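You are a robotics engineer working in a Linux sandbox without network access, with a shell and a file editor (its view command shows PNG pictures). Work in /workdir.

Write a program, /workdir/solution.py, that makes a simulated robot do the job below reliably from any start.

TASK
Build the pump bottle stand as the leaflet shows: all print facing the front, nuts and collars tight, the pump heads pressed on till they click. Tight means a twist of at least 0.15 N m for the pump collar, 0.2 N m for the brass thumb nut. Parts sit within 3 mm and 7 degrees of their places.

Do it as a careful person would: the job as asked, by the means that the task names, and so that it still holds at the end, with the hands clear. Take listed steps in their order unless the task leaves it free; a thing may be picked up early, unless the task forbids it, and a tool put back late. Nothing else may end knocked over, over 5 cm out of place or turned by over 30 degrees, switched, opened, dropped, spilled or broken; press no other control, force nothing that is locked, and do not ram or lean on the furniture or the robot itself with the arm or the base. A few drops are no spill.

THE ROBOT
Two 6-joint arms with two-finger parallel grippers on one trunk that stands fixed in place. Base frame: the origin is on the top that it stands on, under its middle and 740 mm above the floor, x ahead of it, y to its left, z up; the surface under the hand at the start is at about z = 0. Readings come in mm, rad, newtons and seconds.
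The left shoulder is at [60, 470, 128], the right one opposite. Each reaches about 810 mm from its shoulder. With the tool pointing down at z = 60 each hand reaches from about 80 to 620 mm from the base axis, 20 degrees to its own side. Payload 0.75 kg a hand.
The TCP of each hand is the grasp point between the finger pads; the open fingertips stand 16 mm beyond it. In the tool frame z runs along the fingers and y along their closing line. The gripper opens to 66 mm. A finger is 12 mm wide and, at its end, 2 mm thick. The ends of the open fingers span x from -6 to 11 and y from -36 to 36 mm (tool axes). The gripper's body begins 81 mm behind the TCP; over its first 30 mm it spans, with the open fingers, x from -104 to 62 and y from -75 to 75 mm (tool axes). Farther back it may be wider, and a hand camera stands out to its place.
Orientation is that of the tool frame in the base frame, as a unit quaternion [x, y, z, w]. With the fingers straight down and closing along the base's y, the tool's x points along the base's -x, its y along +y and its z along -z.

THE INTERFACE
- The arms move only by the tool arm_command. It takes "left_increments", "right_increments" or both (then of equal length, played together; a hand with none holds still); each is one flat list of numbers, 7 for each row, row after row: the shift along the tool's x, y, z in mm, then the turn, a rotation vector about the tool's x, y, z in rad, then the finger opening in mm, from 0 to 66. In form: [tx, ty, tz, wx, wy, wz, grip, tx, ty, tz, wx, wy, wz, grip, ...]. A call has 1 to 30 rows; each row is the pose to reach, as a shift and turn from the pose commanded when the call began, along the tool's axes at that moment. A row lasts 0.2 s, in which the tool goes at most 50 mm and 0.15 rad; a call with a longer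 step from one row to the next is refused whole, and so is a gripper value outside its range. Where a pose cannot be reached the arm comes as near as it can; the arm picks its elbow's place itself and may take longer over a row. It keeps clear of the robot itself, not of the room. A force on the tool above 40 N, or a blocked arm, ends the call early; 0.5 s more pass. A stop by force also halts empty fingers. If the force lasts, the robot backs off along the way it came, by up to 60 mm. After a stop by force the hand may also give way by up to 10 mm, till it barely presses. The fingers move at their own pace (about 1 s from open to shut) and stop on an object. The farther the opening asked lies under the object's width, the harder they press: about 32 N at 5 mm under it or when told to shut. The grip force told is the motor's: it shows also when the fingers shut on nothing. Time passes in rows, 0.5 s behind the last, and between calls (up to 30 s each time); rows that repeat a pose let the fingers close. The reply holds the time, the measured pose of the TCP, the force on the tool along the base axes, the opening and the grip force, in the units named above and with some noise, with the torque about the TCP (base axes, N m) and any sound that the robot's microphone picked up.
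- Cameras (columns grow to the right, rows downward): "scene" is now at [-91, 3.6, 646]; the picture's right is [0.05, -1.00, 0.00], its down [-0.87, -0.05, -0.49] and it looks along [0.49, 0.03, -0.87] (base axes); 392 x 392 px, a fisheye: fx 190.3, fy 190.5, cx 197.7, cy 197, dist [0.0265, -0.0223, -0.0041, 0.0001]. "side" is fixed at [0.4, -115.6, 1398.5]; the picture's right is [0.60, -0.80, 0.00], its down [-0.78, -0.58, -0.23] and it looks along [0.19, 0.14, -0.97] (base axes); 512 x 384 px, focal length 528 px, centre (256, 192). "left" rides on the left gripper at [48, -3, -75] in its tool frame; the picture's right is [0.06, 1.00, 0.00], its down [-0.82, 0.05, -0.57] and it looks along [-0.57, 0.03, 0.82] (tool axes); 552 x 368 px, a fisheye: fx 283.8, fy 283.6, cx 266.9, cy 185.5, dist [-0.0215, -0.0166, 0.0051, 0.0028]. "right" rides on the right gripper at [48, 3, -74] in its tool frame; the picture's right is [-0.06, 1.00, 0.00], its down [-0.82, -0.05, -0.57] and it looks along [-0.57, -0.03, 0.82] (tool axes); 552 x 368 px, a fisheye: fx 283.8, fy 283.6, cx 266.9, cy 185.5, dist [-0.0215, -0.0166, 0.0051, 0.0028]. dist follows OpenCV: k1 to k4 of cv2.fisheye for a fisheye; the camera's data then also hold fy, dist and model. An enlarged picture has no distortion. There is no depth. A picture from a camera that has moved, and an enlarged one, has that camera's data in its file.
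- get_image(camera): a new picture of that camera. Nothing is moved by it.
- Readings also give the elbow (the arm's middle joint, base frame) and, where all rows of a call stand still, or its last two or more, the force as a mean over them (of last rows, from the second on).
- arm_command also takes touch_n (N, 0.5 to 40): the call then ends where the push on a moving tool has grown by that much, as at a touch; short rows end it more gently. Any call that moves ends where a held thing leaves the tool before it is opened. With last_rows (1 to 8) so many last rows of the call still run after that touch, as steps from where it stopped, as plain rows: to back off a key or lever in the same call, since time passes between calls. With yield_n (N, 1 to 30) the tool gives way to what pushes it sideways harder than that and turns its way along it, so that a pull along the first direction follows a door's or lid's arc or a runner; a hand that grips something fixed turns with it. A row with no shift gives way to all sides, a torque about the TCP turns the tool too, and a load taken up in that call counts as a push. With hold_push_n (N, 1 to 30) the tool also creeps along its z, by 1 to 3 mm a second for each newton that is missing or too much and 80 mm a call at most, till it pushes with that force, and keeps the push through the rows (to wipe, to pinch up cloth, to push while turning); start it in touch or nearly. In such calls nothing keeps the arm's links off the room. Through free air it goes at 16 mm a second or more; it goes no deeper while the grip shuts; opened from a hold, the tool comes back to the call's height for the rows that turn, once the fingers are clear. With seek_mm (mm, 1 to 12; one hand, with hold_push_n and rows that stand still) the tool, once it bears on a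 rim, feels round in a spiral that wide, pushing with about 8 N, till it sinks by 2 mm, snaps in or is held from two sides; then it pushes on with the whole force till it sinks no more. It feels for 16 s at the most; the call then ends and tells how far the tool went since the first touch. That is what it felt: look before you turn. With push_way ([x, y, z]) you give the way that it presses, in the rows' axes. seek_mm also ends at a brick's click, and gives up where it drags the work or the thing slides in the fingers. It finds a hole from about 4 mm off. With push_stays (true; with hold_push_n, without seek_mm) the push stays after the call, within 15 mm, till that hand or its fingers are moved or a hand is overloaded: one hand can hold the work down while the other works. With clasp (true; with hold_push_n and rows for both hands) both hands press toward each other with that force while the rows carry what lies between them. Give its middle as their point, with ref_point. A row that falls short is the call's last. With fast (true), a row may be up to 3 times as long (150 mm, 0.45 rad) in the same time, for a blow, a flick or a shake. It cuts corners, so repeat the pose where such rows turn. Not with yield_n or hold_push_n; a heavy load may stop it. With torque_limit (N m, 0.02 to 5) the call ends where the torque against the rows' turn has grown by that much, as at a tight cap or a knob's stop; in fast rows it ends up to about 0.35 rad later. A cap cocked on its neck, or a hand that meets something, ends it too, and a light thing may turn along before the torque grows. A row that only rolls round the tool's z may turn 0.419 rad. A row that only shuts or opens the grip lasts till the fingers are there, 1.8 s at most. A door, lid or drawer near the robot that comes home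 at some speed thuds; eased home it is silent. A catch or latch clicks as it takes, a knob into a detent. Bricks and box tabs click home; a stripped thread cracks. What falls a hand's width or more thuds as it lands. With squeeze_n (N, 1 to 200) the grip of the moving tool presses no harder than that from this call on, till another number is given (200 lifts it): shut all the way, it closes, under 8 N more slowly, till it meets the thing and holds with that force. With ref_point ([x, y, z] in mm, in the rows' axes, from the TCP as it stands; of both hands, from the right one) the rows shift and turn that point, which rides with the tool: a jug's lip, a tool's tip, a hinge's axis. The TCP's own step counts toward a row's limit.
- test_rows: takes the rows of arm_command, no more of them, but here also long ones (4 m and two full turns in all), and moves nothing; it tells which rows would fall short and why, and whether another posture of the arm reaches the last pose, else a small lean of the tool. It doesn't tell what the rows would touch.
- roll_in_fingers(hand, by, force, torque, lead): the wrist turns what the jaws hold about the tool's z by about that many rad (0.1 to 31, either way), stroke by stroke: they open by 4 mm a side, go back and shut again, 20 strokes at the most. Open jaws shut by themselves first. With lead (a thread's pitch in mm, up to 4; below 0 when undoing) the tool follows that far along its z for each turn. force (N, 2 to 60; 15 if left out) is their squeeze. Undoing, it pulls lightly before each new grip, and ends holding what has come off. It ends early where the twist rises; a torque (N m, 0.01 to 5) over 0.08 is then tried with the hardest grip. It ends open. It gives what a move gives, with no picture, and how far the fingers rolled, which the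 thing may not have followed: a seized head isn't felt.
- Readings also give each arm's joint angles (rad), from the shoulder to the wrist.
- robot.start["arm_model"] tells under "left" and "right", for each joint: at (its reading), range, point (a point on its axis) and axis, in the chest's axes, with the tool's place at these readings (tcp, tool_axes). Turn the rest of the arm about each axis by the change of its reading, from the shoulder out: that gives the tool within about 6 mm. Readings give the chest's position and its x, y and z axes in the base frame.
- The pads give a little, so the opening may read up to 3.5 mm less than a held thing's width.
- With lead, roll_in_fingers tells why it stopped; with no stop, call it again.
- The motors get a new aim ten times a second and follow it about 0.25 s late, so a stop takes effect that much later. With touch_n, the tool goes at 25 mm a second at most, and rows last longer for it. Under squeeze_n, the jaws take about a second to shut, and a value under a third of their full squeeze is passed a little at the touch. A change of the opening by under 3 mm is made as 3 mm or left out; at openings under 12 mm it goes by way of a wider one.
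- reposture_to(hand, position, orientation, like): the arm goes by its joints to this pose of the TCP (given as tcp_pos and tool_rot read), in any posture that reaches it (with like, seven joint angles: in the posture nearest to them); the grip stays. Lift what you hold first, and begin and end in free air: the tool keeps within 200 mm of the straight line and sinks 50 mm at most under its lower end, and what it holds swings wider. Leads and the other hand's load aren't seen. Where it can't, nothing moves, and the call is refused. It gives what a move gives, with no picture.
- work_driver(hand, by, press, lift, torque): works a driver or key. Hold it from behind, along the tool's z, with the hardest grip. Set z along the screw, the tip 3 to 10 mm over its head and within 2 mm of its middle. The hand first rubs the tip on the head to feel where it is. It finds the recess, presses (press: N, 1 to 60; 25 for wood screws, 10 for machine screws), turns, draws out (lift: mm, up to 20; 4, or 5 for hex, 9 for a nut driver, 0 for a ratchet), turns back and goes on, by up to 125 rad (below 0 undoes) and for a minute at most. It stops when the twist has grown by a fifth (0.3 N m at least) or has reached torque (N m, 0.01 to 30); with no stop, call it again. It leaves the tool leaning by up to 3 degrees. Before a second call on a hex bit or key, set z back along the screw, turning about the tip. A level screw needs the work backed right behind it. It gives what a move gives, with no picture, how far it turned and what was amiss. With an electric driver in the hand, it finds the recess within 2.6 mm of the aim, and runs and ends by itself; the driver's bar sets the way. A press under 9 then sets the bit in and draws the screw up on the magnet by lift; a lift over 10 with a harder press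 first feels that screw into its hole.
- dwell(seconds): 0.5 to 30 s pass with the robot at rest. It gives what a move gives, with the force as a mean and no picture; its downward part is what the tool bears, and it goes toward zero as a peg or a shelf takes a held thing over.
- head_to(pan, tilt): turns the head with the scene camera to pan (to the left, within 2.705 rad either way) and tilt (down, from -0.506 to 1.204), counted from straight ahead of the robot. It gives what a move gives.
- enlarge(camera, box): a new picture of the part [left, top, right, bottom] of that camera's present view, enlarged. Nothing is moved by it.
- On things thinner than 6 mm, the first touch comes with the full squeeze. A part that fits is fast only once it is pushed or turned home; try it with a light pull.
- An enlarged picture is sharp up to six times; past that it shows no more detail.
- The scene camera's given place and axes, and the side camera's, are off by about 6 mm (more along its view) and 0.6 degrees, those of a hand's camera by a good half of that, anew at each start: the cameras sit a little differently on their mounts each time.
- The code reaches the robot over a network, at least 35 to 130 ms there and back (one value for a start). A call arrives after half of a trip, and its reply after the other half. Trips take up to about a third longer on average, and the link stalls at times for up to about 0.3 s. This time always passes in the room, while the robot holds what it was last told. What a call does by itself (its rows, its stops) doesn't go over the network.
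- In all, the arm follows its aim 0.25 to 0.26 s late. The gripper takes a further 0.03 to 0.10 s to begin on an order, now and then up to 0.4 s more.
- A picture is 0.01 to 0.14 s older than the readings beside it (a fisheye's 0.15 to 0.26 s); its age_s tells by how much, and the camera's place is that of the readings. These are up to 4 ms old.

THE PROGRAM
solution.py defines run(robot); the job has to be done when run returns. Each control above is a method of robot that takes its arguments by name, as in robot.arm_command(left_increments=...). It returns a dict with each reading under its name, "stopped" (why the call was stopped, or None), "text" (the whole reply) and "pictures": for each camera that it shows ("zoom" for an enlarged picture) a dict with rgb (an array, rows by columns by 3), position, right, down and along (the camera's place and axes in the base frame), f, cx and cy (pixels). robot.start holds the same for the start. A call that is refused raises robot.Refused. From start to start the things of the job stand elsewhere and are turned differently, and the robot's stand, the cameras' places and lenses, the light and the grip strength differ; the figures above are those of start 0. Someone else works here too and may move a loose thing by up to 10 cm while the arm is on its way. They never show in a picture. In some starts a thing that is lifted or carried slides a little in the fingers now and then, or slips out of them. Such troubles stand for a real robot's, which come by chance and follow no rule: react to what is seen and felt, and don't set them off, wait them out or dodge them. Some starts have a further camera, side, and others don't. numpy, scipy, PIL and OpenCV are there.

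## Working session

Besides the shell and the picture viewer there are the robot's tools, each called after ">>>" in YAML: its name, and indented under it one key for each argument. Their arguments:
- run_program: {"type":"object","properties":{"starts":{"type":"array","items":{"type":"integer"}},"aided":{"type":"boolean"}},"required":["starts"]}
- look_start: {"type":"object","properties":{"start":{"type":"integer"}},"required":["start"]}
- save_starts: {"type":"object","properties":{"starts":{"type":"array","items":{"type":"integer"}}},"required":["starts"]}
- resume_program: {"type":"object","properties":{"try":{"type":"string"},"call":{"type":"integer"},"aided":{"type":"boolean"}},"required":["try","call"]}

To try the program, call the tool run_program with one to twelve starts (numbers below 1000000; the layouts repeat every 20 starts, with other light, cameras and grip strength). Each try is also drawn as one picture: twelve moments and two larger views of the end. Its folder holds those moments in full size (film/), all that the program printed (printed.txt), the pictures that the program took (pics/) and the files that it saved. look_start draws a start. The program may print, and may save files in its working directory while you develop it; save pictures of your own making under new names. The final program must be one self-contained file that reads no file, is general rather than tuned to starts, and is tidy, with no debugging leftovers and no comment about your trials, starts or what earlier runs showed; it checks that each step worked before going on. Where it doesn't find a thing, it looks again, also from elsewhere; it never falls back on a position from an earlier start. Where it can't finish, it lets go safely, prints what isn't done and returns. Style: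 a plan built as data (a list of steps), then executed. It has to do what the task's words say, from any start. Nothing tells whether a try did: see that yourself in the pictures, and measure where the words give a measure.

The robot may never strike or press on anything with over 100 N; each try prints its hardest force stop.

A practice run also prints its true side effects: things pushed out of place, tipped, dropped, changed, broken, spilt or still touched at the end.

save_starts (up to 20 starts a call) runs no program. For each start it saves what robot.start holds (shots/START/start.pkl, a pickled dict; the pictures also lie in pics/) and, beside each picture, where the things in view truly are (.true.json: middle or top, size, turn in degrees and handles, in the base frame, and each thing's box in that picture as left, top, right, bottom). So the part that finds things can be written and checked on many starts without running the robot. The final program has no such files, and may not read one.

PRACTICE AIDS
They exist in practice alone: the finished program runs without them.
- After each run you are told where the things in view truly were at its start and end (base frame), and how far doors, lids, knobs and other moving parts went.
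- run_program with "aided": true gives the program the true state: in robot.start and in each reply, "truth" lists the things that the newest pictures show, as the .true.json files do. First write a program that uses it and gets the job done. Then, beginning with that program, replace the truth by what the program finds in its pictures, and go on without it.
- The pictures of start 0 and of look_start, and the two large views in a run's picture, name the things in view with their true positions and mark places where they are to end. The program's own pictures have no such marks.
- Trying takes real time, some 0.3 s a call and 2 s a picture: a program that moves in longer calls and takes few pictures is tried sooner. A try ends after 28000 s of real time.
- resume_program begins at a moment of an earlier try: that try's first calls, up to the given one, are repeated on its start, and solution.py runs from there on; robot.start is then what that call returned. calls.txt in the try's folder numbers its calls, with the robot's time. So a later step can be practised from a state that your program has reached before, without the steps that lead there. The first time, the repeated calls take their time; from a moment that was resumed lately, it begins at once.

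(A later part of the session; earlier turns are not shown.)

```bash
cd /workdir; cat src/p1* src/p2* src/p3*
```

```text
"""Builds the pump bottle stand with two arms.

Things are found by matching the edges of their known shapes against camera pictures.
One Kalman filter holds their poses together with the errors of the arms, so each picture
also calibrates the hand that took it. The job is the list PLAN at the end of this file.
Lengths are in mm, angles in rad, poses are 4 x 4 matrices.
"""
import itertools
import math
from collections import namedtuple

import cv2
import numpy as np
from scipy.linalg import block_diag
from scipy.spatial import ConvexHull
from scipy.spatial.transform import Rotation

X, Y, Z = np.eye(3)
DEG = math.pi / 180


class Trouble(Exception):
    """A step, or one attempt at it, did not work."""


# ---------------------------------------------------------------- geometry

def norm(v):
    return np.linalg.norm(v, axis=-1)


def unit(v):
    return v / np.maximum(norm(v), 1e-12)[..., None]


def wrap(angle, period=2 * math.pi):
    return (angle + period / 2) % period - period / 2


def pose(rotation, place):
    T = np.eye(4)
    T[:3, :3], T[:3, 3] = rotation, place
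    return T


def inv(T):
    return pose(T[:3, :3].T, -T[:3, :3].T @ T[:3, 3])


def apply(T, points):
    return np.asarray(points, float) @ T[:3, :3].T + T[:3, 3]


def turn(vector):
    """The pose that turns by a rotation vector."""
    return pose(cv2.Rodrigues(np.array(vector, float))[0], 0)


def flat(x=0.0, y=0.0, z=0.0, yaw=0.0):
    """A shift with a turn about z."""
    c, s = math.cos(yaw), math.sin(yaw)
    return pose([[c, -s, 0], [s, c, 0], [0, 0, 1]], [x, y, z])


def twist(six):
    return flat(*six[:3]) @ turn(six[3:])


def untwist(T):
    return np.r_[T[:3, 3], Rotation.from_matrix(T[:3, :3]).as_rotvec()]


def yaw_of(T):
    return math.atan2(T[1, 0], T[0, 0])


def tilt_of(T):
    return math.acos(np.clip(T[2, 2], -1, 1))


def downward(x=0.0, y=0.0, z=0.0, yaw=0.0, lean=0.0):
    """A tool pointing down, its camera looking toward yaw; lean swings the fingers that way."""
    return flat(x, y, z, yaw) @ turn((math.pi - lean) * Y)


# ---------------------------------------------------------------- shapes

class Shape:
    """Sample points on the edges of a thing, and convex solids that hide what is behind them."""

    def __init__(self, step=2.0):
        self.step = step
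        self.edges = np.zeros((0, 16))
        self.solids = []

    def _add(self, points, tangent, face1, face2, radius, crease, tone, sunk=0.0):
        parts = (points, tangent, face1, face2, [radius], [crease], [tone], [sunk])
        rows = [np.broadcast_to(p, (len(points), np.shape(p)[-1])) for p in parts]
        self.edges = np.vstack([self.edges, np.hstack(rows)])

    def line(self, a, b, face1, face2, radius=0.0, crease=True, tone=0):
        """The edge between two faces (given by their normals), rounded by radius.

        A crease also shows where both faces are seen. Tone -1 says that the thing is darker
        than what lies beside its outline, +1 that it is lighter.
        """
        a, b = np.array(a, float), np.array(b, float)
        count = max(1, round(norm(b - a) / self.step))
        points = a + np.outer((np.arange(count) + 0.5) / count, b - a)
        self._add(points, unit(b - a), face1, face2, radius, crease, tone)

    def rim(self, middle, a, b, up=1, out=1, cut=0.0, **style):
        """A level rectangle of half sides a and b; out = -1 makes it the rim of a hole."""
        for side in (1, -1):
            for along, across, length, width in ((X, Y, a, b), (Y, X, b, a)):
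                centre, half = middle + side * width * across, (length - cut) * along
                self.line(centre - half, centre + half, up * Z, out * side * across, **style)

    def solid(self, corners):
        self.solids.append(np.unique(ConvexHull(corners).equations.round(5) + 0.0, axis=0))

    def box(self, low, high):
        self.solid(list(itertools.product(*zip(low, high))))

    def block(self, low, high, radius=0.0, foot=True, **style):
        """A box with rounded edges."""
        low, high = np.array(low, float), np.array(high, float)
        middle, (a, b, c) = (low + high) / 2, (high - low) / 2 - radius
        for up in (1, -1) if foot else (1,):
            self.rim(middle + up * c * Z, a, b, up, radius=radius, **style)
        for i, j in itertools.product((1, -1), repeat=2):
            corner = middle + [i * a, j * b, 0]
            self.line(corner - c * Z, corner + c * Z, i * X, j * Y, radius, **style)
        self.box(low + 0.3 * radius, high - 0.3 * radius)

    def lathe(self, profile, at=(0, 0), solid=True):
        """A round thing. The profile lists (radius, height, show) with the stuff on its right.

        In show, 'o' adds the outline at that corner, 'c' also its crease, and '|' the two
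        sides of the stretch that follows. Holes count as filled, but their chamfers show.
        """
        centre = np.r_[at, 0.0]
        steps = np.diff([p[:2] for p in profile], axis=0)
        faces = unit(steps[:, ::-1] * [-1.0, 1.0])
        for i, (r, z, show) in enumerate(profile):
            if 'o' in show or 'c' in show:
                out = circle(max(12, round(2 * math.pi * r / self.step)))
                one, two = (f[0] * out + f[1] * Z for f in faces[i - 1:i + 1])
                self._add(centre + r * out + z * Z, np.cross(Z, out), one, two, 0, 'c' in show, 0,
                          sunk=max(0, steps[i][1]))
            if i == len(steps):
                break
            r2, z2 = profile[i + 1][:2]
            if '|' in show:
                for side in (1, -1):
                    self.line(centre + z * Z, centre + z2 * Z, 0 * Z, side * Z, r)
            if solid and z2 < z:
                rings = r * circle(16) + z * Z, r2 * circle(16) + z2 * Z
                self.solid(centre + np.vstack(rings))

    def join(self, other, T):
        """Take in another shape at the pose T."""
        directions = other.edges[:, 3:12].reshape(-1, 3) @ T[:3, :3].T
        edges = np.c_[apply(T, other.edges[:, :3]), directions.reshape(-1, 9), other.edges[:, 12:]]
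        self.edges = np.vstack([self.edges, edges])
        self.solids += [planes @ inv(T) for planes in other.solids]

    def lowest(self, T):
        """The height of the shape's lowest point at the pose T."""
        across = norm(np.cross(self.edges[:, 3:6], T[2, :3]))
        return (apply(T, self.edges[:, :3])[:, 2] - self.edges[:, 12] * across).min()

    def outline(self, eye, which):
        """Of these edge points, those that face the eye: place, tangent, outward way and tone."""
        point, tangent, one, two = (self.edges[which, i:i + 3] for i in (0, 3, 6, 9))
        radius, crease, tone, sunk = self.edges[which, 12:].T
        sight = unit(eye - point)
        seen1, seen2 = (one * sight).sum(1), (two * sight).sum(1)
        rod = ~one.any(1)
        border = rod | ((seen1 > 0) != (seen2 > 0))
        shown = border | ((np.minimum(seen1, seen2) > 0.03) & (crease > 0))
        out = unit(np.cross(tangent, sight))
        out *= np.where(rod, two[:, 2], np.sign((out * (one + two)).sum(1) + 1e-9))[:, None]
        graze = np.minimum(radius / (norm(np.cross(tangent, eye - point)) + 1e-9), 0.9)[:, None]
        toward = unit(sight - tangent * (tangent * sight).sum(1)[:, None])
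        bulge = np.where(border[:, None], out * np.sqrt(1 - graze ** 2) + toward * graze,
                         unit(one + two))
        point = point + radius[:, None] * bulge
        shown[shown] = ~self.hides(eye, (point + np.outer(sunk, Z))[shown], -0.3)
        return point[shown], tangent[shown], out[shown], (tone * border)[shown]

    def hides(self, eye, points, margin):
        """Which points lie behind the solids, when these are grown by the margin."""
        hidden = np.zeros(len(points), bool)
        rays = points - eye
        for planes in self.solids:
            speed = rays @ planes[:, :3].T + 1e-12
            meet = (margin - planes[:, 3] - planes[:, :3] @ eye) / speed
            enter = np.where(speed < 0, meet, -np.inf).max(1)
            leave = np.where(speed > 0, meet, np.inf).min(1)
            hidden |= (enter < leave) & (leave > 0) & (enter < 1 - 0.5 / norm(rays))
        return hidden


def circle(count):
    angles = np.arange(count) * 2 * math.pi / count
    return np.c_[np.cos(angles), np.sin(angles), 0 * angles]


# ---------------------------------------------------------------- the parts
# Each part has its origin in the middle of its foot (the pump: under its flange), front at -y.

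PITCH, POST_X, SLOT_Y = 62.0, 118.0, -38.0
PLATE_TOP, POCKET_TOP, SLOT_TOP, STUD_FOOT, STUD_TOP = 8.0, 22.0, 16.0, 108.0, 124.0
TRAY_FLOOR, RACK_TOP, FINGER_END = 4.0, 106.0, 16.0
POST = [(0, STUD_TOP, ''), (1.9, STUD_TOP, 'c'), (2.85, STUD_TOP - 1.5, '|'),
        (2.85, STUD_FOOT + 1, ''), (5, STUD_FOOT, '|'), (5, 20, '')]
NUT = [(3.4, 0, ''), (3.4, 21.2, 'c'), (4.2, 22, 'c'), (12.2, 22, 'c'), (12.7, 21.4, 'c|'),
       (12.7, 8.1, 'o'), (7, 8.1, '|'), (7, 0, 'o'), (0, 0, '')]
COLLAR = [(6.95, 14, ''), (6.95, 16.2, 'c'), (7.75, 17, 'c'), (15.45, 17, 'c'),
          (15.9, 16.35, 'c|'), (15.9, 0, 'o'), (0, 0, '')]
PUMP = [(0, 32.3, ''), (2.5, 32.3, 'c'), (3, 31.8, 'o|'), (3, 20.2, ''), (6.5, 20.2, 'c|'),
        (6.5, 2, ''), (12, 2, 'c|'), (12, 0, 'o'), (7.4, 0, '|'), (7.4, -25, ''), (2, -35, '|'),
        (2, -100, 'o'), (0, -100.5, '')]
HEAD = [(0, 25, ''), (11, 25, 'c'), (12.5, 23.5, 'c|'), (12.5, 14.4, 'o'), (8, 14.4, '|'),
        (8, 0, 'o'), (0, 0, '')]
NECK = [(8.45, 100, ''), (8.45, 121, 'c'), (9.45, 122, ''), (11.7, 122, ''), (12, 121.7, 'o|'),
        (12, 100, '')]


def grid(*axes):
    return np.array(list(itertools.product(*axes)), float)


def round_shape(profile, step=1.5):
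    shape = Shape(step)
    shape.lathe(profile)
    return shape


def stand_shape():
    shape = Shape(step=4)
    shape.rim(PLATE_TOP * Z, 128.7, 47.0, cut=2)
    shape.box([-130, -48, 0], [130, 48, PLATE_TOP])
    for x in (-PITCH, 0, PITCH):
        for y, a, b, top in ((0, 25.6, 25.6, POCKET_TOP), (SLOT_Y, 26.5, 5.5, SLOT_TOP)):
            shape.rim(np.array([x, y, top]), a, b, cut=2, crease=False, tone=-1)
            for side in (1, -1):
                shape.box([x - a, y + side * b, 8], [x + a, y + side * (b - 3), top - 1])
                shape.box([x + side * a, y - b, 8], [x + side * (a - 3), y + b, top - 1])
        shape.rim(np.array([x, 0, POCKET_TOP - 1.3]), 22.55, 22.55, out=-1, cut=3, crease=False,
                  tone=-1)
    for x in (-POST_X, POST_X):
        shape.lathe(POST, at=(x, 0))
    return shape


def sign_shape():
    shape = Shape(step=1.5)
    shape.block([-23, -2, 0], [23, 2, 26], 0.4)
    return shape


def bottle_shape():
    shape = Shape(step=3)
    shape.block([-22, -22, 0], [22, 22, 100], 4.7, crease=False)
    shape.step = 1.5
    shape.lathe(NECK)
    return shape


def bar_shape():
    shape = Shape(step=4)
    shape.block([-128, -19, 0], [128, 19, 5])
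    shape.step, shape.solids, hole = 2.5, [], 13.3
    for x, r in ((-POST_X, 4.45), (-PITCH, hole), (0, hole), (PITCH, hole), (POST_X, 4.45)):
        shape.lathe([(r, 0, ''), (r, 5, 'c'), (r + 1, 5, '')], at=(x, 0))
    for side in (1, -1):
        shape.box([-128, side * hole, 0], [128, side * 19, 5])
        shape.box([side * (PITCH + hole), -19, 0], [side * 128, 19, 5])
        shape.box([side * hole, -19, 0], [side * (PITCH - hole), 19, 5])
    corner = [(a * hole, b * hole, z) for a, b in ((1, 1), (1, 0.41), (0.41, 1)) for z in (0, 5)]
    for x, yaw in grid((-PITCH, 0, PITCH), (0, 90, 180, 270)):
        shape.solid(apply(flat(x, yaw=yaw * DEG), corner))
    return shape


def head_shape():
    shape = round_shape(HEAD)
    shape.block([-4, -34, 17], [4, -8, 24], 1.7, crease=False)
    return shape


def rack_shape():
    shape = Shape(step=4)
    shape.block([-99.5, -15, RACK_TOP - 3], [99.5, 15, RACK_TOP], crease=False)
    for x in (-97.5, 97.5):
        shape.block([x - 2, -15, TRAY_FLOOR], [x + 2, 15, RACK_TOP - 3], crease=False)
    return shape


def finger_edges(opening):
    """The outline of the finger ends, in the tool's frame."""
    shape = Shape(step=1.5)
    for side in (1, -1):
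        y = side * (opening / 2 - 0.18)
        near, far = np.array([8.46, y, 15.74]), np.array([-1.64, y, 15.74])
        back = near + 1.7 * side * Y
        shape.line(near, far, Z, -side * Y, tone=-1)
        shape.line(far, far + 30 * np.array([-0.36, 0.10 * side, -1]), -X, -side * Y, tone=-1)
        shape.line(near, back, Z, X, tone=-1)
        shape.line(back, back + 35 * np.array([0.19, 0.47 * side, -1]), X, side * Y, tone=-1)
    return shape


def finger_solids(opening):
    """What the fingers hide, in the tool's frame."""
    shape = Shape()
    wedge = np.vstack([grid((-1.6, 8.5), (0, 1.7), [FINGER_END]), grid((-22, 19), (5.5, 28), [-40])])
    for side, corners in itertools.product((1, -1), (wedge, grid((-30, 27), (7, 45), (-75, -36)))):
        shape.solid((corners + opening / 2 * Y) * [1, side, 1])
    return shape


def finger_points(opening):
    """Points on the fingers, in the tool's frame."""
    back = np.arange(0, 90, 4.0)[:, None, None]
    ends = grid((-1.6, 3.5, 8.5), (0, 1.7), [FINGER_END])
    slopes = grid((-0.36, 0, 0.19), (0.1, 0.47), [-1])
    finger = (ends + back * slopes).reshape(-1, 3) + opening / 2 * Y
    return np.vstack([finger, finger * [1, -1, 1]])


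GRIPPER_FACE = grid(np.linspace(-104, 62, 22), np.linspace(-75, 75, 20), [-81])
GRIPPER_SIDES = np.vstack([grid(xs, ys, range(-96, -250, -15)) for xs, ys in (
    ((-104, 62), range(-75, 76, 15)), (range(-89, 62, 15), (-75, 75)))])


class Kind:
    """A part's shape, the turn after which that repeats (0: round), points inside it at which
    its colour shows, rows of points over its lettering, and the tilts and spins (degrees) in
    which it comes to lie when it falls over."""

    def __init__(self, shape, period, core, lettering=None, falls=()):
        self.shape, self.period, self.core, self.lettering = shape, period, core, lettering
        self.middle = core.mean(0)
        self.falls = [self.resting(tilt, spin) for tilt, spin in falls]

    def resting(self, tilt, spin=0):
        """The pose in which it lies in the tray or on the table, with its middle over the origin."""
        T = turn(tilt * DEG * X) @ flat(yaw=spin * DEG)
        return flat(*-apply(T, self.middle)[:2], TRAY_FLOOR / 2 - self.shape.lowest(T)) @ T


def rows(half, y, low, high):
    heights, along = np.arange(low, high, 1.0), np.arange(-half, half, 0.4)
    return grid(along, [y], heights).reshape(len(along), -1, 3).swapaxes(0, 1)


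STAND = Kind(stand_shape(), 2 * math.pi,
             np.vstack([grid((-86, -38, -24, 24, 38, 86), (-24, 24), [19]),
                        grid((-78, -46, -16, 16, 46, 78), (-41.5, -35), [14])]))
RACK = Kind(rack_shape(), math.pi, grid((-92, -42, -28, 28, 42, 92), (-8, 8), [RACK_TOP]))
SIGN = Kind(sign_shape(), math.pi, grid((-19, -10, 0, 10, 19), [0], (12, 23)), rows(16, -2, 12, 22))
BOTTLE = Kind(bottle_shape(), math.pi / 2, grid((-15, 0, 15), (-15, 0, 15), (8, 94)),
              rows(13, -22, 42, 84), [(90, 0)])
BAR = Kind(bar_shape(), math.pi, grid((-105, -85, -31, 31, 85, 105), (-13, 13), [3]))
THUMB_NUT = Kind(round_shape(NUT), 0, 9 * circle(10) + 19 * Z, falls=[(55, 0), (90, 0), (180, 0)])
PUMP_BODY = Kind(round_shape(PUMP), 0, np.vstack([9 * circle(6) + Z, grid([0], [0], (8, 16, 26))]))
PUMP_COLLAR = Kind(round_shape(COLLAR, 2), 0, 12 * circle(10) + 15 * Z, falls=[(90, 0), (180, 0)])
PUMP_HEAD = Kind(head_shape(), 2 * math.pi,
                 np.vstack([7 * circle(6) + 21 * Z, grid([0], (-18, -24, -30), [21])]),
                 falls=[(34, 0), (73, 72), (73, -72), (90, 74), (90, -74), (180, 0)])

# The ranges of hue (degrees), saturation and brightness (1: the picture's bright parts).
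COLOURS = {'green': ((85, 170), (0.22, 1), (0.1, 9)), 'purple': ((245, 315), (0.18, 1), (0.1, 9)),
           'orange': ((5, 34), (0.55, 1), (0.2, 9)), 'brass': ((34, 62), (0.45, 1), (0.15, 9)),
           'white': ((0, 360), (0, 0.24), (0.62, 9)), 'steel': ((0, 360), (0, 0.24), (0.3, 9)),
           'grey': ((0, 360), (0, 0.2), (0.22, 0.7)), 'black': ((0, 360), (0, 1), (0, 0.34)),
           'table': ((25, 75), (0.08, 0.45), (0.5, 9))}
ROOM_TINT = np.array([1.03, 1.0, 0.81])
```

```bash
cd /workdir; cat src/p4* src/p5* src/p6* src/p7*
```

```text
# ---------------------------------------------------------------- pictures

class View:
    """One picture, with the camera's pose as read and its colour cast."""

    BINS = 8

    def __init__(self, picture, cast, arm=None):
        self.rgb, self.cast, self.arm = picture['rgb'], cast, arm
        self.light = ((self.rgb / 255.0) ** 2.2).astype(np.float32)
        self.size = np.array(self.rgb.shape[1::-1])
        self.focal = np.array([picture['f'], picture.get('fy', picture['f'])])
        self.centre = np.array([picture['cx'], picture['cy']]) - 0.5
        self.fisheye = picture.get('dist')
        self.T = camera_pose(picture)
        self.joints, self.opening = (arm.q, arm.opening) if arm else (None, None)
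        self._maps = {}

    def project(self, points):
        """Pixels of points given in the camera's frame."""
        if self.fisheye is None:
            return self.centre + self.focal * points[..., :2] / np.maximum(points[..., 2:], 1e-3)
        off = np.maximum(norm(points[..., :2]), 1e-9)
        angle = np.arctan2(off, points[..., 2])
        angle = angle * np.polyval([*self.fisheye[::-1], 1], np.minimum(angle, 1.4) ** 2)
        return self.centre + self.focal * points[..., :2] * (angle / off)[..., None]

    def inside(self, pixels):
        ok = np.all((pixels > 3) & (pixels < self.size - 4), axis=-1)
        return ok if self.fisheye is None else ok & (norm((pixels - self.centre) / self.focal) < 1)

    def shows(self, colour, points):
        """Whether the picture has that colour at points given in the camera's frame."""
        if colour not in self._maps:
            balanced = (cv2.blur(self.rgb, (3, 3)) / self.cast).astype(np.float32)
            hsv = cv2.cvtColor(balanced, cv2.COLOR_RGB2HSV)
            hsv[..., 2] /= np.percentile(hsv[..., 2], 90)
            low, high = np.array(COLOURS[colour]).T
            self._maps[colour] = np.all((hsv >= low) & (hsv <= high), axis=2)
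        pixels = self.project(points)
        index = np.clip(pixels + 0.5, 0, self.size - 1).astype(int)
        return self._maps[colour][index[..., 1], index[..., 0]] & self.inside(pixels)

    def grain(self, points):
        """How strongly the light changes in fine detail along each row of points."""
        pixels = self.project(points).astype(np.float32)
        light = cv2.remap(self.light.mean(2), pixels, None, cv2.INTER_LINEAR)
        fine, coarse = (cv2.blur(light, (width, 1)) for width in (2, 11))
        return np.median(np.abs(fine - coarse) / (coarse + 0.02), axis=1)

    def crossings(self, pixels, normals, reach, tone):
        """Edges on short lines through the pixels: their offsets and strengths (0 to 1)."""
        along = np.arange(-reach - 1.5, reach + 1.51, 0.5)
        aside = np.arange(-1.5, 1.6)[:, None] * (normals[:, ::-1] * [1, -1])[:, None, None]
        grid = pixels[:, None, None] + along[:, None, None] * normals[:, None, None] + aside
        grid = grid.astype(np.float32).reshape(len(pixels), -1, 2)
        line = cv2.remap(self.light, grid, None, cv2.INTER_LINEAR, None, cv2.BORDER_REPLICATE)
        line = line.reshape(len(pixels), len(along), 4, 3).mean(2)
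        slope = line[:, 4:] - line[:, :-4] + line[:, 3:-1] - line[:, 1:-3]
        level = (line.mean(1, keepdims=True) + line.mean((1, 2), keepdims=True)) / 2
        steep = norm(slope / (level + 0.01))
        before, here, after = steep[:, :-2], steep[:, 1:-1], steep[:, 2:]
        shift = 0.5 * (before - after) / np.minimum(before - 2 * here + after, -1e-9)
        contrast = norm(slope / ((line[:, 4:] + line[:, :-4]) / 2 + 0.015))[:, 1:-1] / 3
        real = (here >= before) & (here > after) & (slope.sum(2)[:, 1:-1] * tone[:, None] <= 0)
        return along[3:-3] + 0.5 * np.clip(shift, -1, 1), real * np.clip(contrast / 0.25 - 0.2, 0, 1)

    def nearness(self, spread):
        """For each direction, how near each pixel is to an edge that runs that way."""
        if spread not in self._maps:
            image = np.log(cv2.GaussianBlur(self.light, (0, 0), 0.9) + 0.012)
            dx, dy = (cv2.Sobel(image, cv2.CV_32F, *d, scale=1 / 8) for d in ((1, 0), (0, 1)))
            flow = (dx * dx - dy * dy).mean(2) + 2j * (dx * dy).mean(2)
            steep = np.sqrt(np.abs(flow))
            crest = steep > 0.8 * cv2.dilate(steep, np.ones((3, 3)))
            strength = crest * np.clip(steep / 0.05 - 0.35, 0, 1)
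            maps = []
            for way in np.arange(self.BINS) * 2 * math.pi / self.BINS:
                match = np.clip(np.cos(np.angle(flow) - way) * 2.5 - 1.2, 0, 1)
                edges = (strength * match).astype(np.float32)
                wide = cv2.dilate(edges, np.ones((2 * spread + 1,) * 2))
                near = cv2.GaussianBlur(wide, (0, 0), 0.7 * spread)
                maps.append(near - 0.6 * cv2.blur(near, (12 * spread + 1,) * 2))
            self._maps[spread] = np.pad(np.array(maps)[:, 1:-1, 1:-1], ((0, 0), (1, 1), (1, 1)))
        return self._maps[spread]

    def samples(self, shape, seen, screens=()):
        """The visible edge points of a shape at the pose seen: points, pixels, normals, tones.

        Screens are (shape, pose in the camera) of other things that may stand in the way.
        """
        pixels = self.project(apply(seen, shape.edges[:, :3]))
        near = np.all(np.abs(pixels / self.size - 0.5) < 0.7, axis=1)
        points, tangent, out, tone = shape.outline(inv(seen)[:3, 3], near)
        placed = apply(seen, points)
        keep = self.inside(self.project(placed)) & (placed[:, 2] > 5)
        for other, T in screens:
            keep[keep] = ~other.hides(inv(T)[:3, 3], apply(inv(T), placed[keep]), 0.8)
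        points, pixels = points[keep], self.project(placed[keep])
        ahead = unit(self.project(apply(seen, points + 0.1 * tangent[keep])) - pixels)
        beside = self.project(apply(seen, points + 0.1 * out[keep])) - pixels
        normals = ahead[:, ::-1] * [1, -1]
        normals *= np.where((normals * beside).sum(1) < 0, -1, 1)[:, None]
        return points, pixels, normals, tone[keep]

    def sweep(self, shape, seen, shifts, spread, screens=()):
        """How well the edges match when the shape is moved by each shift (camera frame)."""
        points, _, normals, _ = self.samples(shape, seen, screens)
        if len(points) < 10:
            return np.zeros(len(shifts))
        some = np.linspace(0, len(points) - 1, min(len(points), 90)).astype(int)
        ways = np.round(np.arctan2(*normals[some].T[::-1]) * self.BINS / math.pi).astype(int)
        placed = (apply(seen, points[some]) + shifts[:, None]).astype(np.float32)
        pixels = np.clip(self.project(placed) + 0.5, 0, self.size - 1).astype(int)
        return self.nearness(spread)[ways % self.BINS, pixels[..., 1], pixels[..., 0]].mean(1)

    def pull(self, shape, seen, blur, screens=()):
        """A function that tells, for a pose near seen, how the picture's edges pull on it.

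        It gives the information matrix and the pull on a twist in the camera's frame, and the
        share of the edge points that lie on an edge.
        """
        points, pixels, normals, tone = self.samples(shape, seen, screens)
        if len(points) < 10:
            return lambda T: (np.zeros((6, 6)), np.zeros(6), 0.0)
        offsets, strength = self.crossings(pixels, normals, round(2 + 1.6 * blur), tone)
        placed = apply(seen, points)
        moved = np.stack([self.project(placed + 0.01 * e) - pixels for e in (X, Y, Z)], 1)
        slope = (moved * normals[:, None]).sum(2) / 0.01
        slope = np.hstack([slope, np.cross(placed, slope)])

        def forces(T):
            gap = offsets - (normals * (self.project(apply(T, points)) - pixels)).sum(1)[:, None]
            vote = strength * np.exp(-0.5 * (gap / blur) ** 2)
            total = vote.sum(1) + 1e-9
            trust = total / (total + 0.25)
            weight = trust / blur ** 2 * min(1.0, 100 / len(points))
            return (slope.T @ (slope * weight[:, None]),
                    slope.T @ (weight * (vote * gap).sum(1) / total), (trust > 0.45).mean())
        return forces


def colour_cast(picture):
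    """How far a whole picture's colours are off those of the room, as factors."""
    pixels = cv2.blur(picture['rgb'], (5, 5)).reshape(-1, 3)
    pixels = pixels[pixels.min(1) > 15]
    return np.median(pixels / pixels[:, 1:2], axis=0) / ROOM_TINT


def camera_pose(picture):
    u, _, vt = np.linalg.svd(np.array([picture['right'], picture['down'], picture['along']]).T)
    return pose(u @ vt, picture['position'])


# ---------------------------------------------------------------- what is known

class Belief:
    """A Kalman filter over named blocks of small errors."""

    def __init__(self):
        self.blocks = {}
        self.mean = np.zeros(0)
        self.cov = np.zeros((0, 0))

    def reset(self, key, spread):
        """Forget all about a block and give it these standard deviations."""
        if key not in self.blocks:
            self.blocks[key] = np.arange(len(self.mean), len(self.mean) + len(spread))
            self.mean = np.r_[self.mean, np.zeros(len(spread))]
            self.cov = block_diag(self.cov, np.eye(len(spread)))
        self.fade(key, 0.0, spread)

    def fade(self, key, kept, noise):
        """Keep a share of what is known about a block, and add noise."""
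        i = self.blocks[key]
        self.mean[i] *= kept
        self.cov[i] *= kept
        self.cov[:, i] *= kept
        self.cov[i, i] += np.square(noise)

    def __getitem__(self, key):
        return self.mean[self.blocks[key]]

    def slopes(self, predict, keys):
        """The predicted pose, and how it twists with each error in these blocks."""
        T = predict()
        slopes = np.zeros((6, len(self.mean)))
        for i in np.concatenate([self.blocks[key] for key in keys]):
            self.mean[i] += 1e-4
            change = predict() @ inv(T)
            self.mean[i] -= 1e-4
            spin = (change - change.T)[[2, 0, 1], [1, 2, 0]] / 2
            slopes[:, i] = np.r_[change[:3, 3], spin] / 1e-4
        return T, slopes

    def fit(self, predict, keys, pull, start, blurs):
        """Pull the predicted pose onto the edges of a picture; nothing is kept yet.

        Gives the new mean and covariance, the share of matched edge points, and the surprise
        (the size of the change in standard deviations).
        """
        prior, T = self.mean.copy(), start
        for blur in blurs:
            forces = pull(T, blur)
            base, slopes = self.slopes(predict, keys)
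            gain = self.cov @ slopes.T
            stiffness = np.linalg.inv(slopes @ gain)
            for _ in range(5):
                info, force, share = forces(T)
                change = untwist(T @ inv(base)) + slopes @ (self.mean - prior)
                step = np.linalg.solve(info + stiffness, force - stiffness @ change)
                T, change = twist(step) @ T, change + step
            self.mean = prior + gain @ stiffness @ change
        mean, self.mean = self.mean, prior
        learnt = stiffness - stiffness @ np.linalg.solve(info + stiffness, stiffness)
        cov = self.cov - gain @ learnt @ gain.T
        return Fit(mean, (cov + cov.T) / 2, share, math.sqrt(change @ stiffness @ change), T)


Fit = namedtuple('Fit', 'mean cov share surprise seen')


# ---------------------------------------------------------------- the arms

UPPER_ARM, FOREARM, HAND = np.array([59.55, 300.0]), 300.0, 199.7
MOUNTS = {'left': [48.3, -2.8, -74.95, -0.4900, -0.4614, 1.4595],
          'right': [48.35, 2.85, -75.57, -0.4688, -0.4980, 1.5740]}


class Linkage:
    """The kinematics of one arm, as read and as it truly is."""

    OFFSET = np.array([0.022, 0.015, 0.015, 0.045, 0.04, 0.04])
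    WANDER = np.array([0.001, 0.0015, 0.0015, 0.002, 0.002, 0.002])
    WANDER_WAY = 0.8
    BEND = np.array([0.0, -0.018, 0.0])

    def __init__(self, name, belief):
        self.name, self.belief = name, belief
        self.side = 1 if name == 'left' else -1
        self.shoulder = np.array([60.0, 470.0 * self.side, 128.0])
        self.mount = twist(np.array(MOUNTS[name]))
        self.keys = [(name, what) for what in ('offset', 'wander', 'bend', 'mount')]
        spreads = self.OFFSET, self.WANDER, [0.009] * 3, [3, 3, 4.5] + [0.006] * 3
        for key, spread in zip(self.keys, spreads):
            belief.reset(key, spread)
        self.calibrated_at = np.zeros(6)

    def frames(self, q):
        """Elbow, wrist and tool at the joint angles q."""
        elbow = (flat(*self.shoulder, q[0]) @ turn(q[1] * Y)
                 @ flat(UPPER_ARM[0], 0, UPPER_ARM[1]) @ turn(q[2] * Y))
        wrist = elbow @ flat(0, 0, FOREARM, q[3]) @ turn(q[4] * Y)
        return elbow, wrist, wrist @ flat(0, 0, HAND, q[5])

    def pose_for(self, q):
        return self.frames(q)[2]

    def joints_for(self, T):
        """The elbow-up joint angles for a pose of the tool."""
        to_wrist = apply(T, -HAND * Z) - self.shoulder
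        span, upper = norm(to_wrist), norm(UPPER_ARM)
        if not 100 < span < upper + FOREARM:
            raise Trouble('the pose is out of reach')
        heading = math.atan2(to_wrist[1], to_wrist[0])
        slope = math.atan2(norm(to_wrist[:2]), to_wrist[2])
        lift = slope - math.acos((upper ** 2 + span ** 2 - FOREARM ** 2) / (2 * upper * span))
        lift -= math.atan2(*UPPER_ARM)
        fore = slope + math.acos((FOREARM ** 2 + span ** 2 - upper ** 2) / (2 * FOREARM * span))
        R = inv(flat(yaw=heading) @ turn(fore * Y)) @ T
        return np.array([heading, lift, fore - lift, math.atan2(R[1, 2], R[0, 2]), tilt_of(R),
                         math.atan2(R[2, 1], -R[2, 0])])

    def errors(self, q):
        """True joint angles minus read ones: offsets, a wandering part, bending by weight."""
        offset, wander, bend = (self.belief[key] for key in self.keys[:3])
        upper, fore, hand = np.sin(np.cumsum(q[[1, 2, 4]]) + [0.2, 0, 0])
        load = [0.5 * upper + 0.4 * fore + 0.1 * hand, 0.4 * fore + 0.1 * hand, 0.3 * hand]
        errors = offset + wander
        errors[[1, 2, 4]] += (bend + self.BEND) * load
        return errors

    def true_pose(self, q):
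        return self.pose_for(q + self.errors(q))

    def true_mount(self):
        return self.mount @ twist(self.belief[self.keys[3]])

    def joints_to_reach(self, T):
        """The readings at which the tool truly is at T."""
        true = self.joints_for(T)
        return true - self.errors(true - self.errors(true))

    def age_calibration(self, q):
        """Let the wandering errors fade by the way that the joints have gone."""
        kept = math.exp(-(norm(q - self.calibrated_at) + 0.01) / self.WANDER_WAY)
        self.belief.fade(self.keys[1], kept, self.WANDER * math.sqrt(1 - kept ** 2))
        self.calibrated_at = q


class Arm(Linkage):
    """Moves one arm. Its joints stick, so the aim has to run ahead of where they are to go."""

    STIFFNESS = 1000 * np.array([70.0, 220.0, 200.0, 40.0, 37.0, 10.0])
    LIMITS = np.array([[-3.0, -1.75, 0.12, -3.0, 0.15, -3.0], [3.0, 1.18, 3.05, 3.0, 2.15, 3.0]])
    ROW_MM, ROW_RAD, ROW_ROLL, ROLL = 45.0, 0.135, 0.41, 2.75

    def __init__(self, name, belief, robot):
        super().__init__(name, belief)
        self.robot, self.parking = robot, downward(250, 600 * self.side, 280)
        self.held, self.calibrated, self.heard_click = None, False, False
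        self.luck = np.random.default_rng(0)
        self.grip = 66.0
        self.way = np.zeros(6)
        self.sag = np.array([0, 0.022, 0.006, 0, 0, 0])
        self.friction = np.array([0.002, 0.019, 0.006, 0.003, 0.005, 0.003])
        self.note(robot.start)
        self.aim, self.aim_known = self.q, False

    def note(self, reply):
        """Take this arm's readings from a reply."""
        rotation = Rotation.from_quat(reply[self.name + '_tool_rot']).as_matrix()
        self.q = self.joints_for(pose(rotation, reply[self.name + '_tcp_pos']))
        self.opening = reply[self.name + '_grip_width']
        self.force = np.array(reply[self.name + '_wrist_force'])
        self.heard_click |= any(sound in reply['text'] for sound in ('snap', 'click'))
        self.reply = reply

    @property
    def tool(self):
        return self.true_pose(self.q)

    def can_reach(self, T, margin=12.0):
        if norm(apply(T, -HAND * Z) - self.shoulder) > norm(UPPER_ARM) + FOREARM - margin:
            return False
        q = self.joints_to_reach(T)
        return bool(np.all((q > self.LIMITS[0] + 0.05) & (q < self.LIMITS[1] - 0.05)))

    def wrist_is_easy(self, T):
        """Whether the wrist at T is well bent, and the forearm not rolled far."""
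        q = self.joints_for(T)
        return q[4] > 0.5 and abs(q[3]) < 1.7

    def meets_robot(self, T):
        """Whether the robot's own body is in the way at T, or a little nearer to the shoulder."""
        T = flat(*2 * unit((self.shoulder - T[:3, 3])[:2])) @ T
        q = self.joints_to_reach(T)
        row = np.r_[untwist(inv(self.pose_for(self.aim)) @ self.pose_for(q)), 60]
        text = self.robot.test_rows(**{self.name + '_increments': row.tolist()})['text']
        return 'no clear posture' in text

    def play(self, aims, grip=None, **options):
        """Send joint aims as rows, with more rows between where a step would be too long."""
        self.grip = self.grip if grip is None else float(np.clip(grip, 0, 66))
        rows, last = [], self.aim
        for aim in np.clip(aims, *self.LIMITS):
            step = untwist(inv(self.pose_for(last)) @ self.pose_for(aim))
            swing = norm(step[3:]) / (self.ROW_RAD if (aim - last)[:5].any() else self.ROW_ROLL)
            count = int(max(norm(step[:3]) / self.ROW_MM, swing)) + 1
            rows += list(np.linspace(last, aim, count + 1)[1:])
            last = aim
        for first in range(0, len(rows), 30):
            chunk, back = rows[first:first + 30], inv(self.pose_for(self.aim))
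            numbers = [np.r_[untwist(back @ self.pose_for(q)), self.grip] for q in chunk]
            reply = self.robot.arm_command(
                **{self.name + '_increments': np.ravel(numbers).tolist()}, **options)
            self.note(reply)
            self.aim = chunk[-1]
            if reply['stopped'] or 'out of reach' in reply['text']:
                self.forget_aim()
                return False
        return True

    def forget_aim(self):
        """After a stop or a move that the robot made by itself, guess where it is aiming."""
        self.aim = self.q - self.lag(self.q)
        self.aim_known, self.way = False, np.zeros(6)

    def restore_aim(self, q):
        """Go to joint angles in free air by an absolute command, so the aim is known again."""
        T = self.pose_for(q)
        like = np.insert(q * [-self.side, 1, 1, -self.side, 1, -self.side], 2, 0)
        try:
            self.note(self.robot.reposture_to(
                hand=self.name, position=T[:3, 3].tolist(), like=like.tolist(),
                orientation=Rotation.from_matrix(T[:3, :3]).as_quat().tolist()))
        except self.robot.Refused:
            return
        self.aim, self.aim_known, self.way = q, True, np.zeros(6)
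        if self.reply['stopped']:
            self.forget_aim()

    def load(self, q):
        """The factors by which each joint's sag and friction grow with the arm's reach."""
        reach = norm((self.pose_for(q)[:3, 3] - self.shoulder)[:2])
        return np.array([1, 0.1 + 0.9 * reach / 480, 1, 1, 1, 1])

    def lag(self, q, way=0.0):
        """How far the joints rest from their aims, by weight and after sliding that way."""
        return (self.sag - way * self.friction) * self.load(q)

    def strain(self):
        """How far the tool is held off the place that it would take in free air."""
        free = self.pose_for(self.aim + self.lag(self.q, self.way))
        return norm((free - self.pose_for(self.q))[:3, 3])

    def lead(self, path, down=False):
        """The aims for a path of joint readings, each joint led by its friction.

        With down, the shoulder and the elbow are led downward whichever way they go.
        """
        aims, passed = [], self.q
        for q in path:
            moved = np.abs(q - passed) > 0.003
            self.way = np.where(moved, np.sign(q - passed), self.way)
            self.way[1:3] = 1 if down else self.way[1:3]
            passed = np.where(moved, q, passed)
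            aims.append(q - self.lag(q, self.way))
        return aims

    def follow(self, path, rest=0, free=True, **options):
        """Run through joint readings; in free air, learn from it how the joints lag."""
        start, aims = self.q, self.lead(path)
        arrived = self.play(aims + aims[-1:] * rest, **options)
        if arrived and free and self.aim_known:
            slid = np.abs(path[-1] - start) > 0.03
            change = 0.06 * slid * np.clip(self.q - path[-1], -0.01, 0.01)
            self.sag, self.friction = self.sag + change, self.friction - change * self.way
        return arrived

    def route(self, poses, pace):
        """Joint readings, row by row, through the poses; the pace is in mm a row.

        The tool goes straight, but by its joints where it has to turn far.
        """
        path, last = [], self.q
        for T in poses:
            q, before = self.joints_to_reach(T), self.true_pose(last)
            step, swing = untwist(inv(before) @ T), np.abs(q - last).max()
            count = math.ceil(max(norm(step[:3]) / pace, swing / 0.11, 0.1))
            for share in np.linspace(0, 1, count + 1)[1:]:
                path.append(self.joints_to_reach(before @ twist(share * step)) if swing < 0.7
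                            else last + share * (q - last))
            last = q
        return path

    def travel(self, *poses, pace=25.0, rest=1, **options):
        """Move through free air."""
        if not self.follow(self.route(poses, pace), rest, **options):
            raise Trouble(f'the {self.name} arm was stopped on its way')

    def lower(self, T, pace=2.5):
        """Go down to T, or lean on what is in the way."""
        aims = self.lead(self.route([T], pace), down=True)
        if not self.play(aims + aims[-1:]):
            raise Trouble(f'the {self.name} arm was stopped on its way down')

    def relax(self):
        """Aim at where the tool is, so that it presses on nothing."""
        self.way = np.zeros(6)
        self.play([self.q - self.lag(self.q)] * 2)

    def push(self, force):
        """The change of aim with which the tool, held up where it is, presses down that hard."""
        heights = [self.pose_for(self.q + step)[2, 3] for step in 1e-4 * np.eye(6)]
        return force * (self.pose_for(self.q)[2, 3] - heights) / 1e-4 / self.STIFFNESS

    def press(self):
        """Push down harder and harder; tells whether a click has been heard."""
        start = self.aim
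        for force in range(4, 35, 3):
            if self.heard_click or not self.play([start + self.push(force)] * 3):
                break
        self.relax()
        return self.heard_click

    def roll_to(self, angle, pace=0.4, push=0.0, rest=0, **options):
        """Turn the wrist, at a pace in rad a row and with a downward push in N."""
        count, aim = math.ceil(abs(angle - self.aim[5]) / pace + 0.01), self.aim + self.push(push)
        aims = list(np.linspace(aim, [*aim[:5], angle], count + 1)[1:])
        return self.play(aims + aims[-1:] * rest, **options)

    @property
    def twist(self):
        """The torque with which the wrist turns clockwise, seen from behind (N m)."""
        return -self.pose_for(self.q)[:3, 2] @ self.reply[self.name + '_wrist_torque']

    def lowest(self, T):
        """The lowest point of the fingers and what they hold, with the tool at T."""
        points = np.array([FINGER_END * Z])
        if self.held:
            points = np.vstack([points, apply(self.held.local, self.held.kind.shape.edges[:, :3])])
        points = apply(T, points)
        return points[points[:, 2].argmin()]

    def within_reach(self, T):
        """The pose T, leant about its lowest point if it can't be reached otherwise."""
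        pivot = self.lowest(T)
        axis = unit(np.cross(pivot - self.shoulder, Z))
        for lean in np.arange(0, 41, 2) * DEG:
            leant = flat(*pivot) @ turn(lean * axis) @ flat(*-pivot) @ T
            if self.can_reach(leant):
                return leant
        raise Trouble(f'the {self.name} arm can not reach there')

    def raised(self, T, height):
        """The pose over T at which nothing of the hand or its load is under that height."""
        return self.within_reach(flat(z=max(0, height - self.lowest(T)[2])) @ T)

    def sidesteps(self, point, joints):
        """Steps of these joints that shift a point in the tool's frame by 1 mm along x, y and z."""
        here, slopes = self.pose_for(self.q) @ flat(*point), np.zeros((6, 6))
        for joint in joints:
            moved = self.pose_for(self.q + 1e-4 * np.eye(6)[joint]) @ flat(*point)
            slopes[:3, joint] = (moved - here)[:3, 3] / 1e-4
            slopes[3:, joint] = untwist(moved @ inv(here))[3:] / 1e-4 * 30
        return np.linalg.pinv(slopes)[:, :3].T

    def wriggle(self, T, point, radius, swing=0.0, turns=4):
        """Sink to T while a point in the tool's frame circles outward and back, to find a hole.

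        Meanwhile the wrist turns to and fro by up to swing.
        """
        share = np.linspace(0, 1, 29)[1:]
        path = self.q + np.outer(np.minimum(1, 0.4 + share), self.joints_to_reach(T) - self.q)
        angle = 2 * math.pi * (turns * share + self.luck.random())
        size = radius * np.interp(share, [0, 0.8, 1], [0.3, 1, 0])
        sideways = self.sidesteps(point, (0, 3, 4, 5))[:2]
        circles = np.c_[size * np.cos(angle), size * np.sin(angle)] @ sideways
        circles[:, 5] += swing * size / radius * np.sin(0.62 * angle)
        aims = self.lead(path, down=True)
        return self.play([*aims + circles, aims[-1]])

    def settle(self, T, point=(0, 0, 0), side=0.6, height=1.5, angle=0.7 * DEG, tries=12):
        """Nudge the tool till a point in its frame is where it would be with the tool at T."""
        first = self.aim
        for attempt in range(tries):
            miss = apply(T, point) - apply(self.tool, point)
            twisted = norm(untwist(inv(T) @ self.tool)[3:])
            ease = 1 + 0.6 * attempt / tries
            level = abs(miss[2]) < height * ease
            if level and norm(miss[:2]) < side * ease and twisted < angle * ease:
                return True
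            if self.strain() > 16:
                self.play([first])
                return False
            step = self.joints_to_reach(flat(z=-miss[2]) @ T if level else T) - self.q
            kick = np.zeros(6)
            if not level and step[1] * self.way[1] <= 0:
                before, self.way[1] = self.lag(self.q, self.way), np.sign(step[1])
                kick = 0.8 * (before - self.lag(self.q, self.way))
            if not self.play([self.aim + 0.7 * step + kick]):
                raise Trouble(f'the {self.name} arm was stopped while lining up')
        return False

    def set_grip(self, opening, **options):
        self.play([self.aim] * 2, grip=opening, **options)
```

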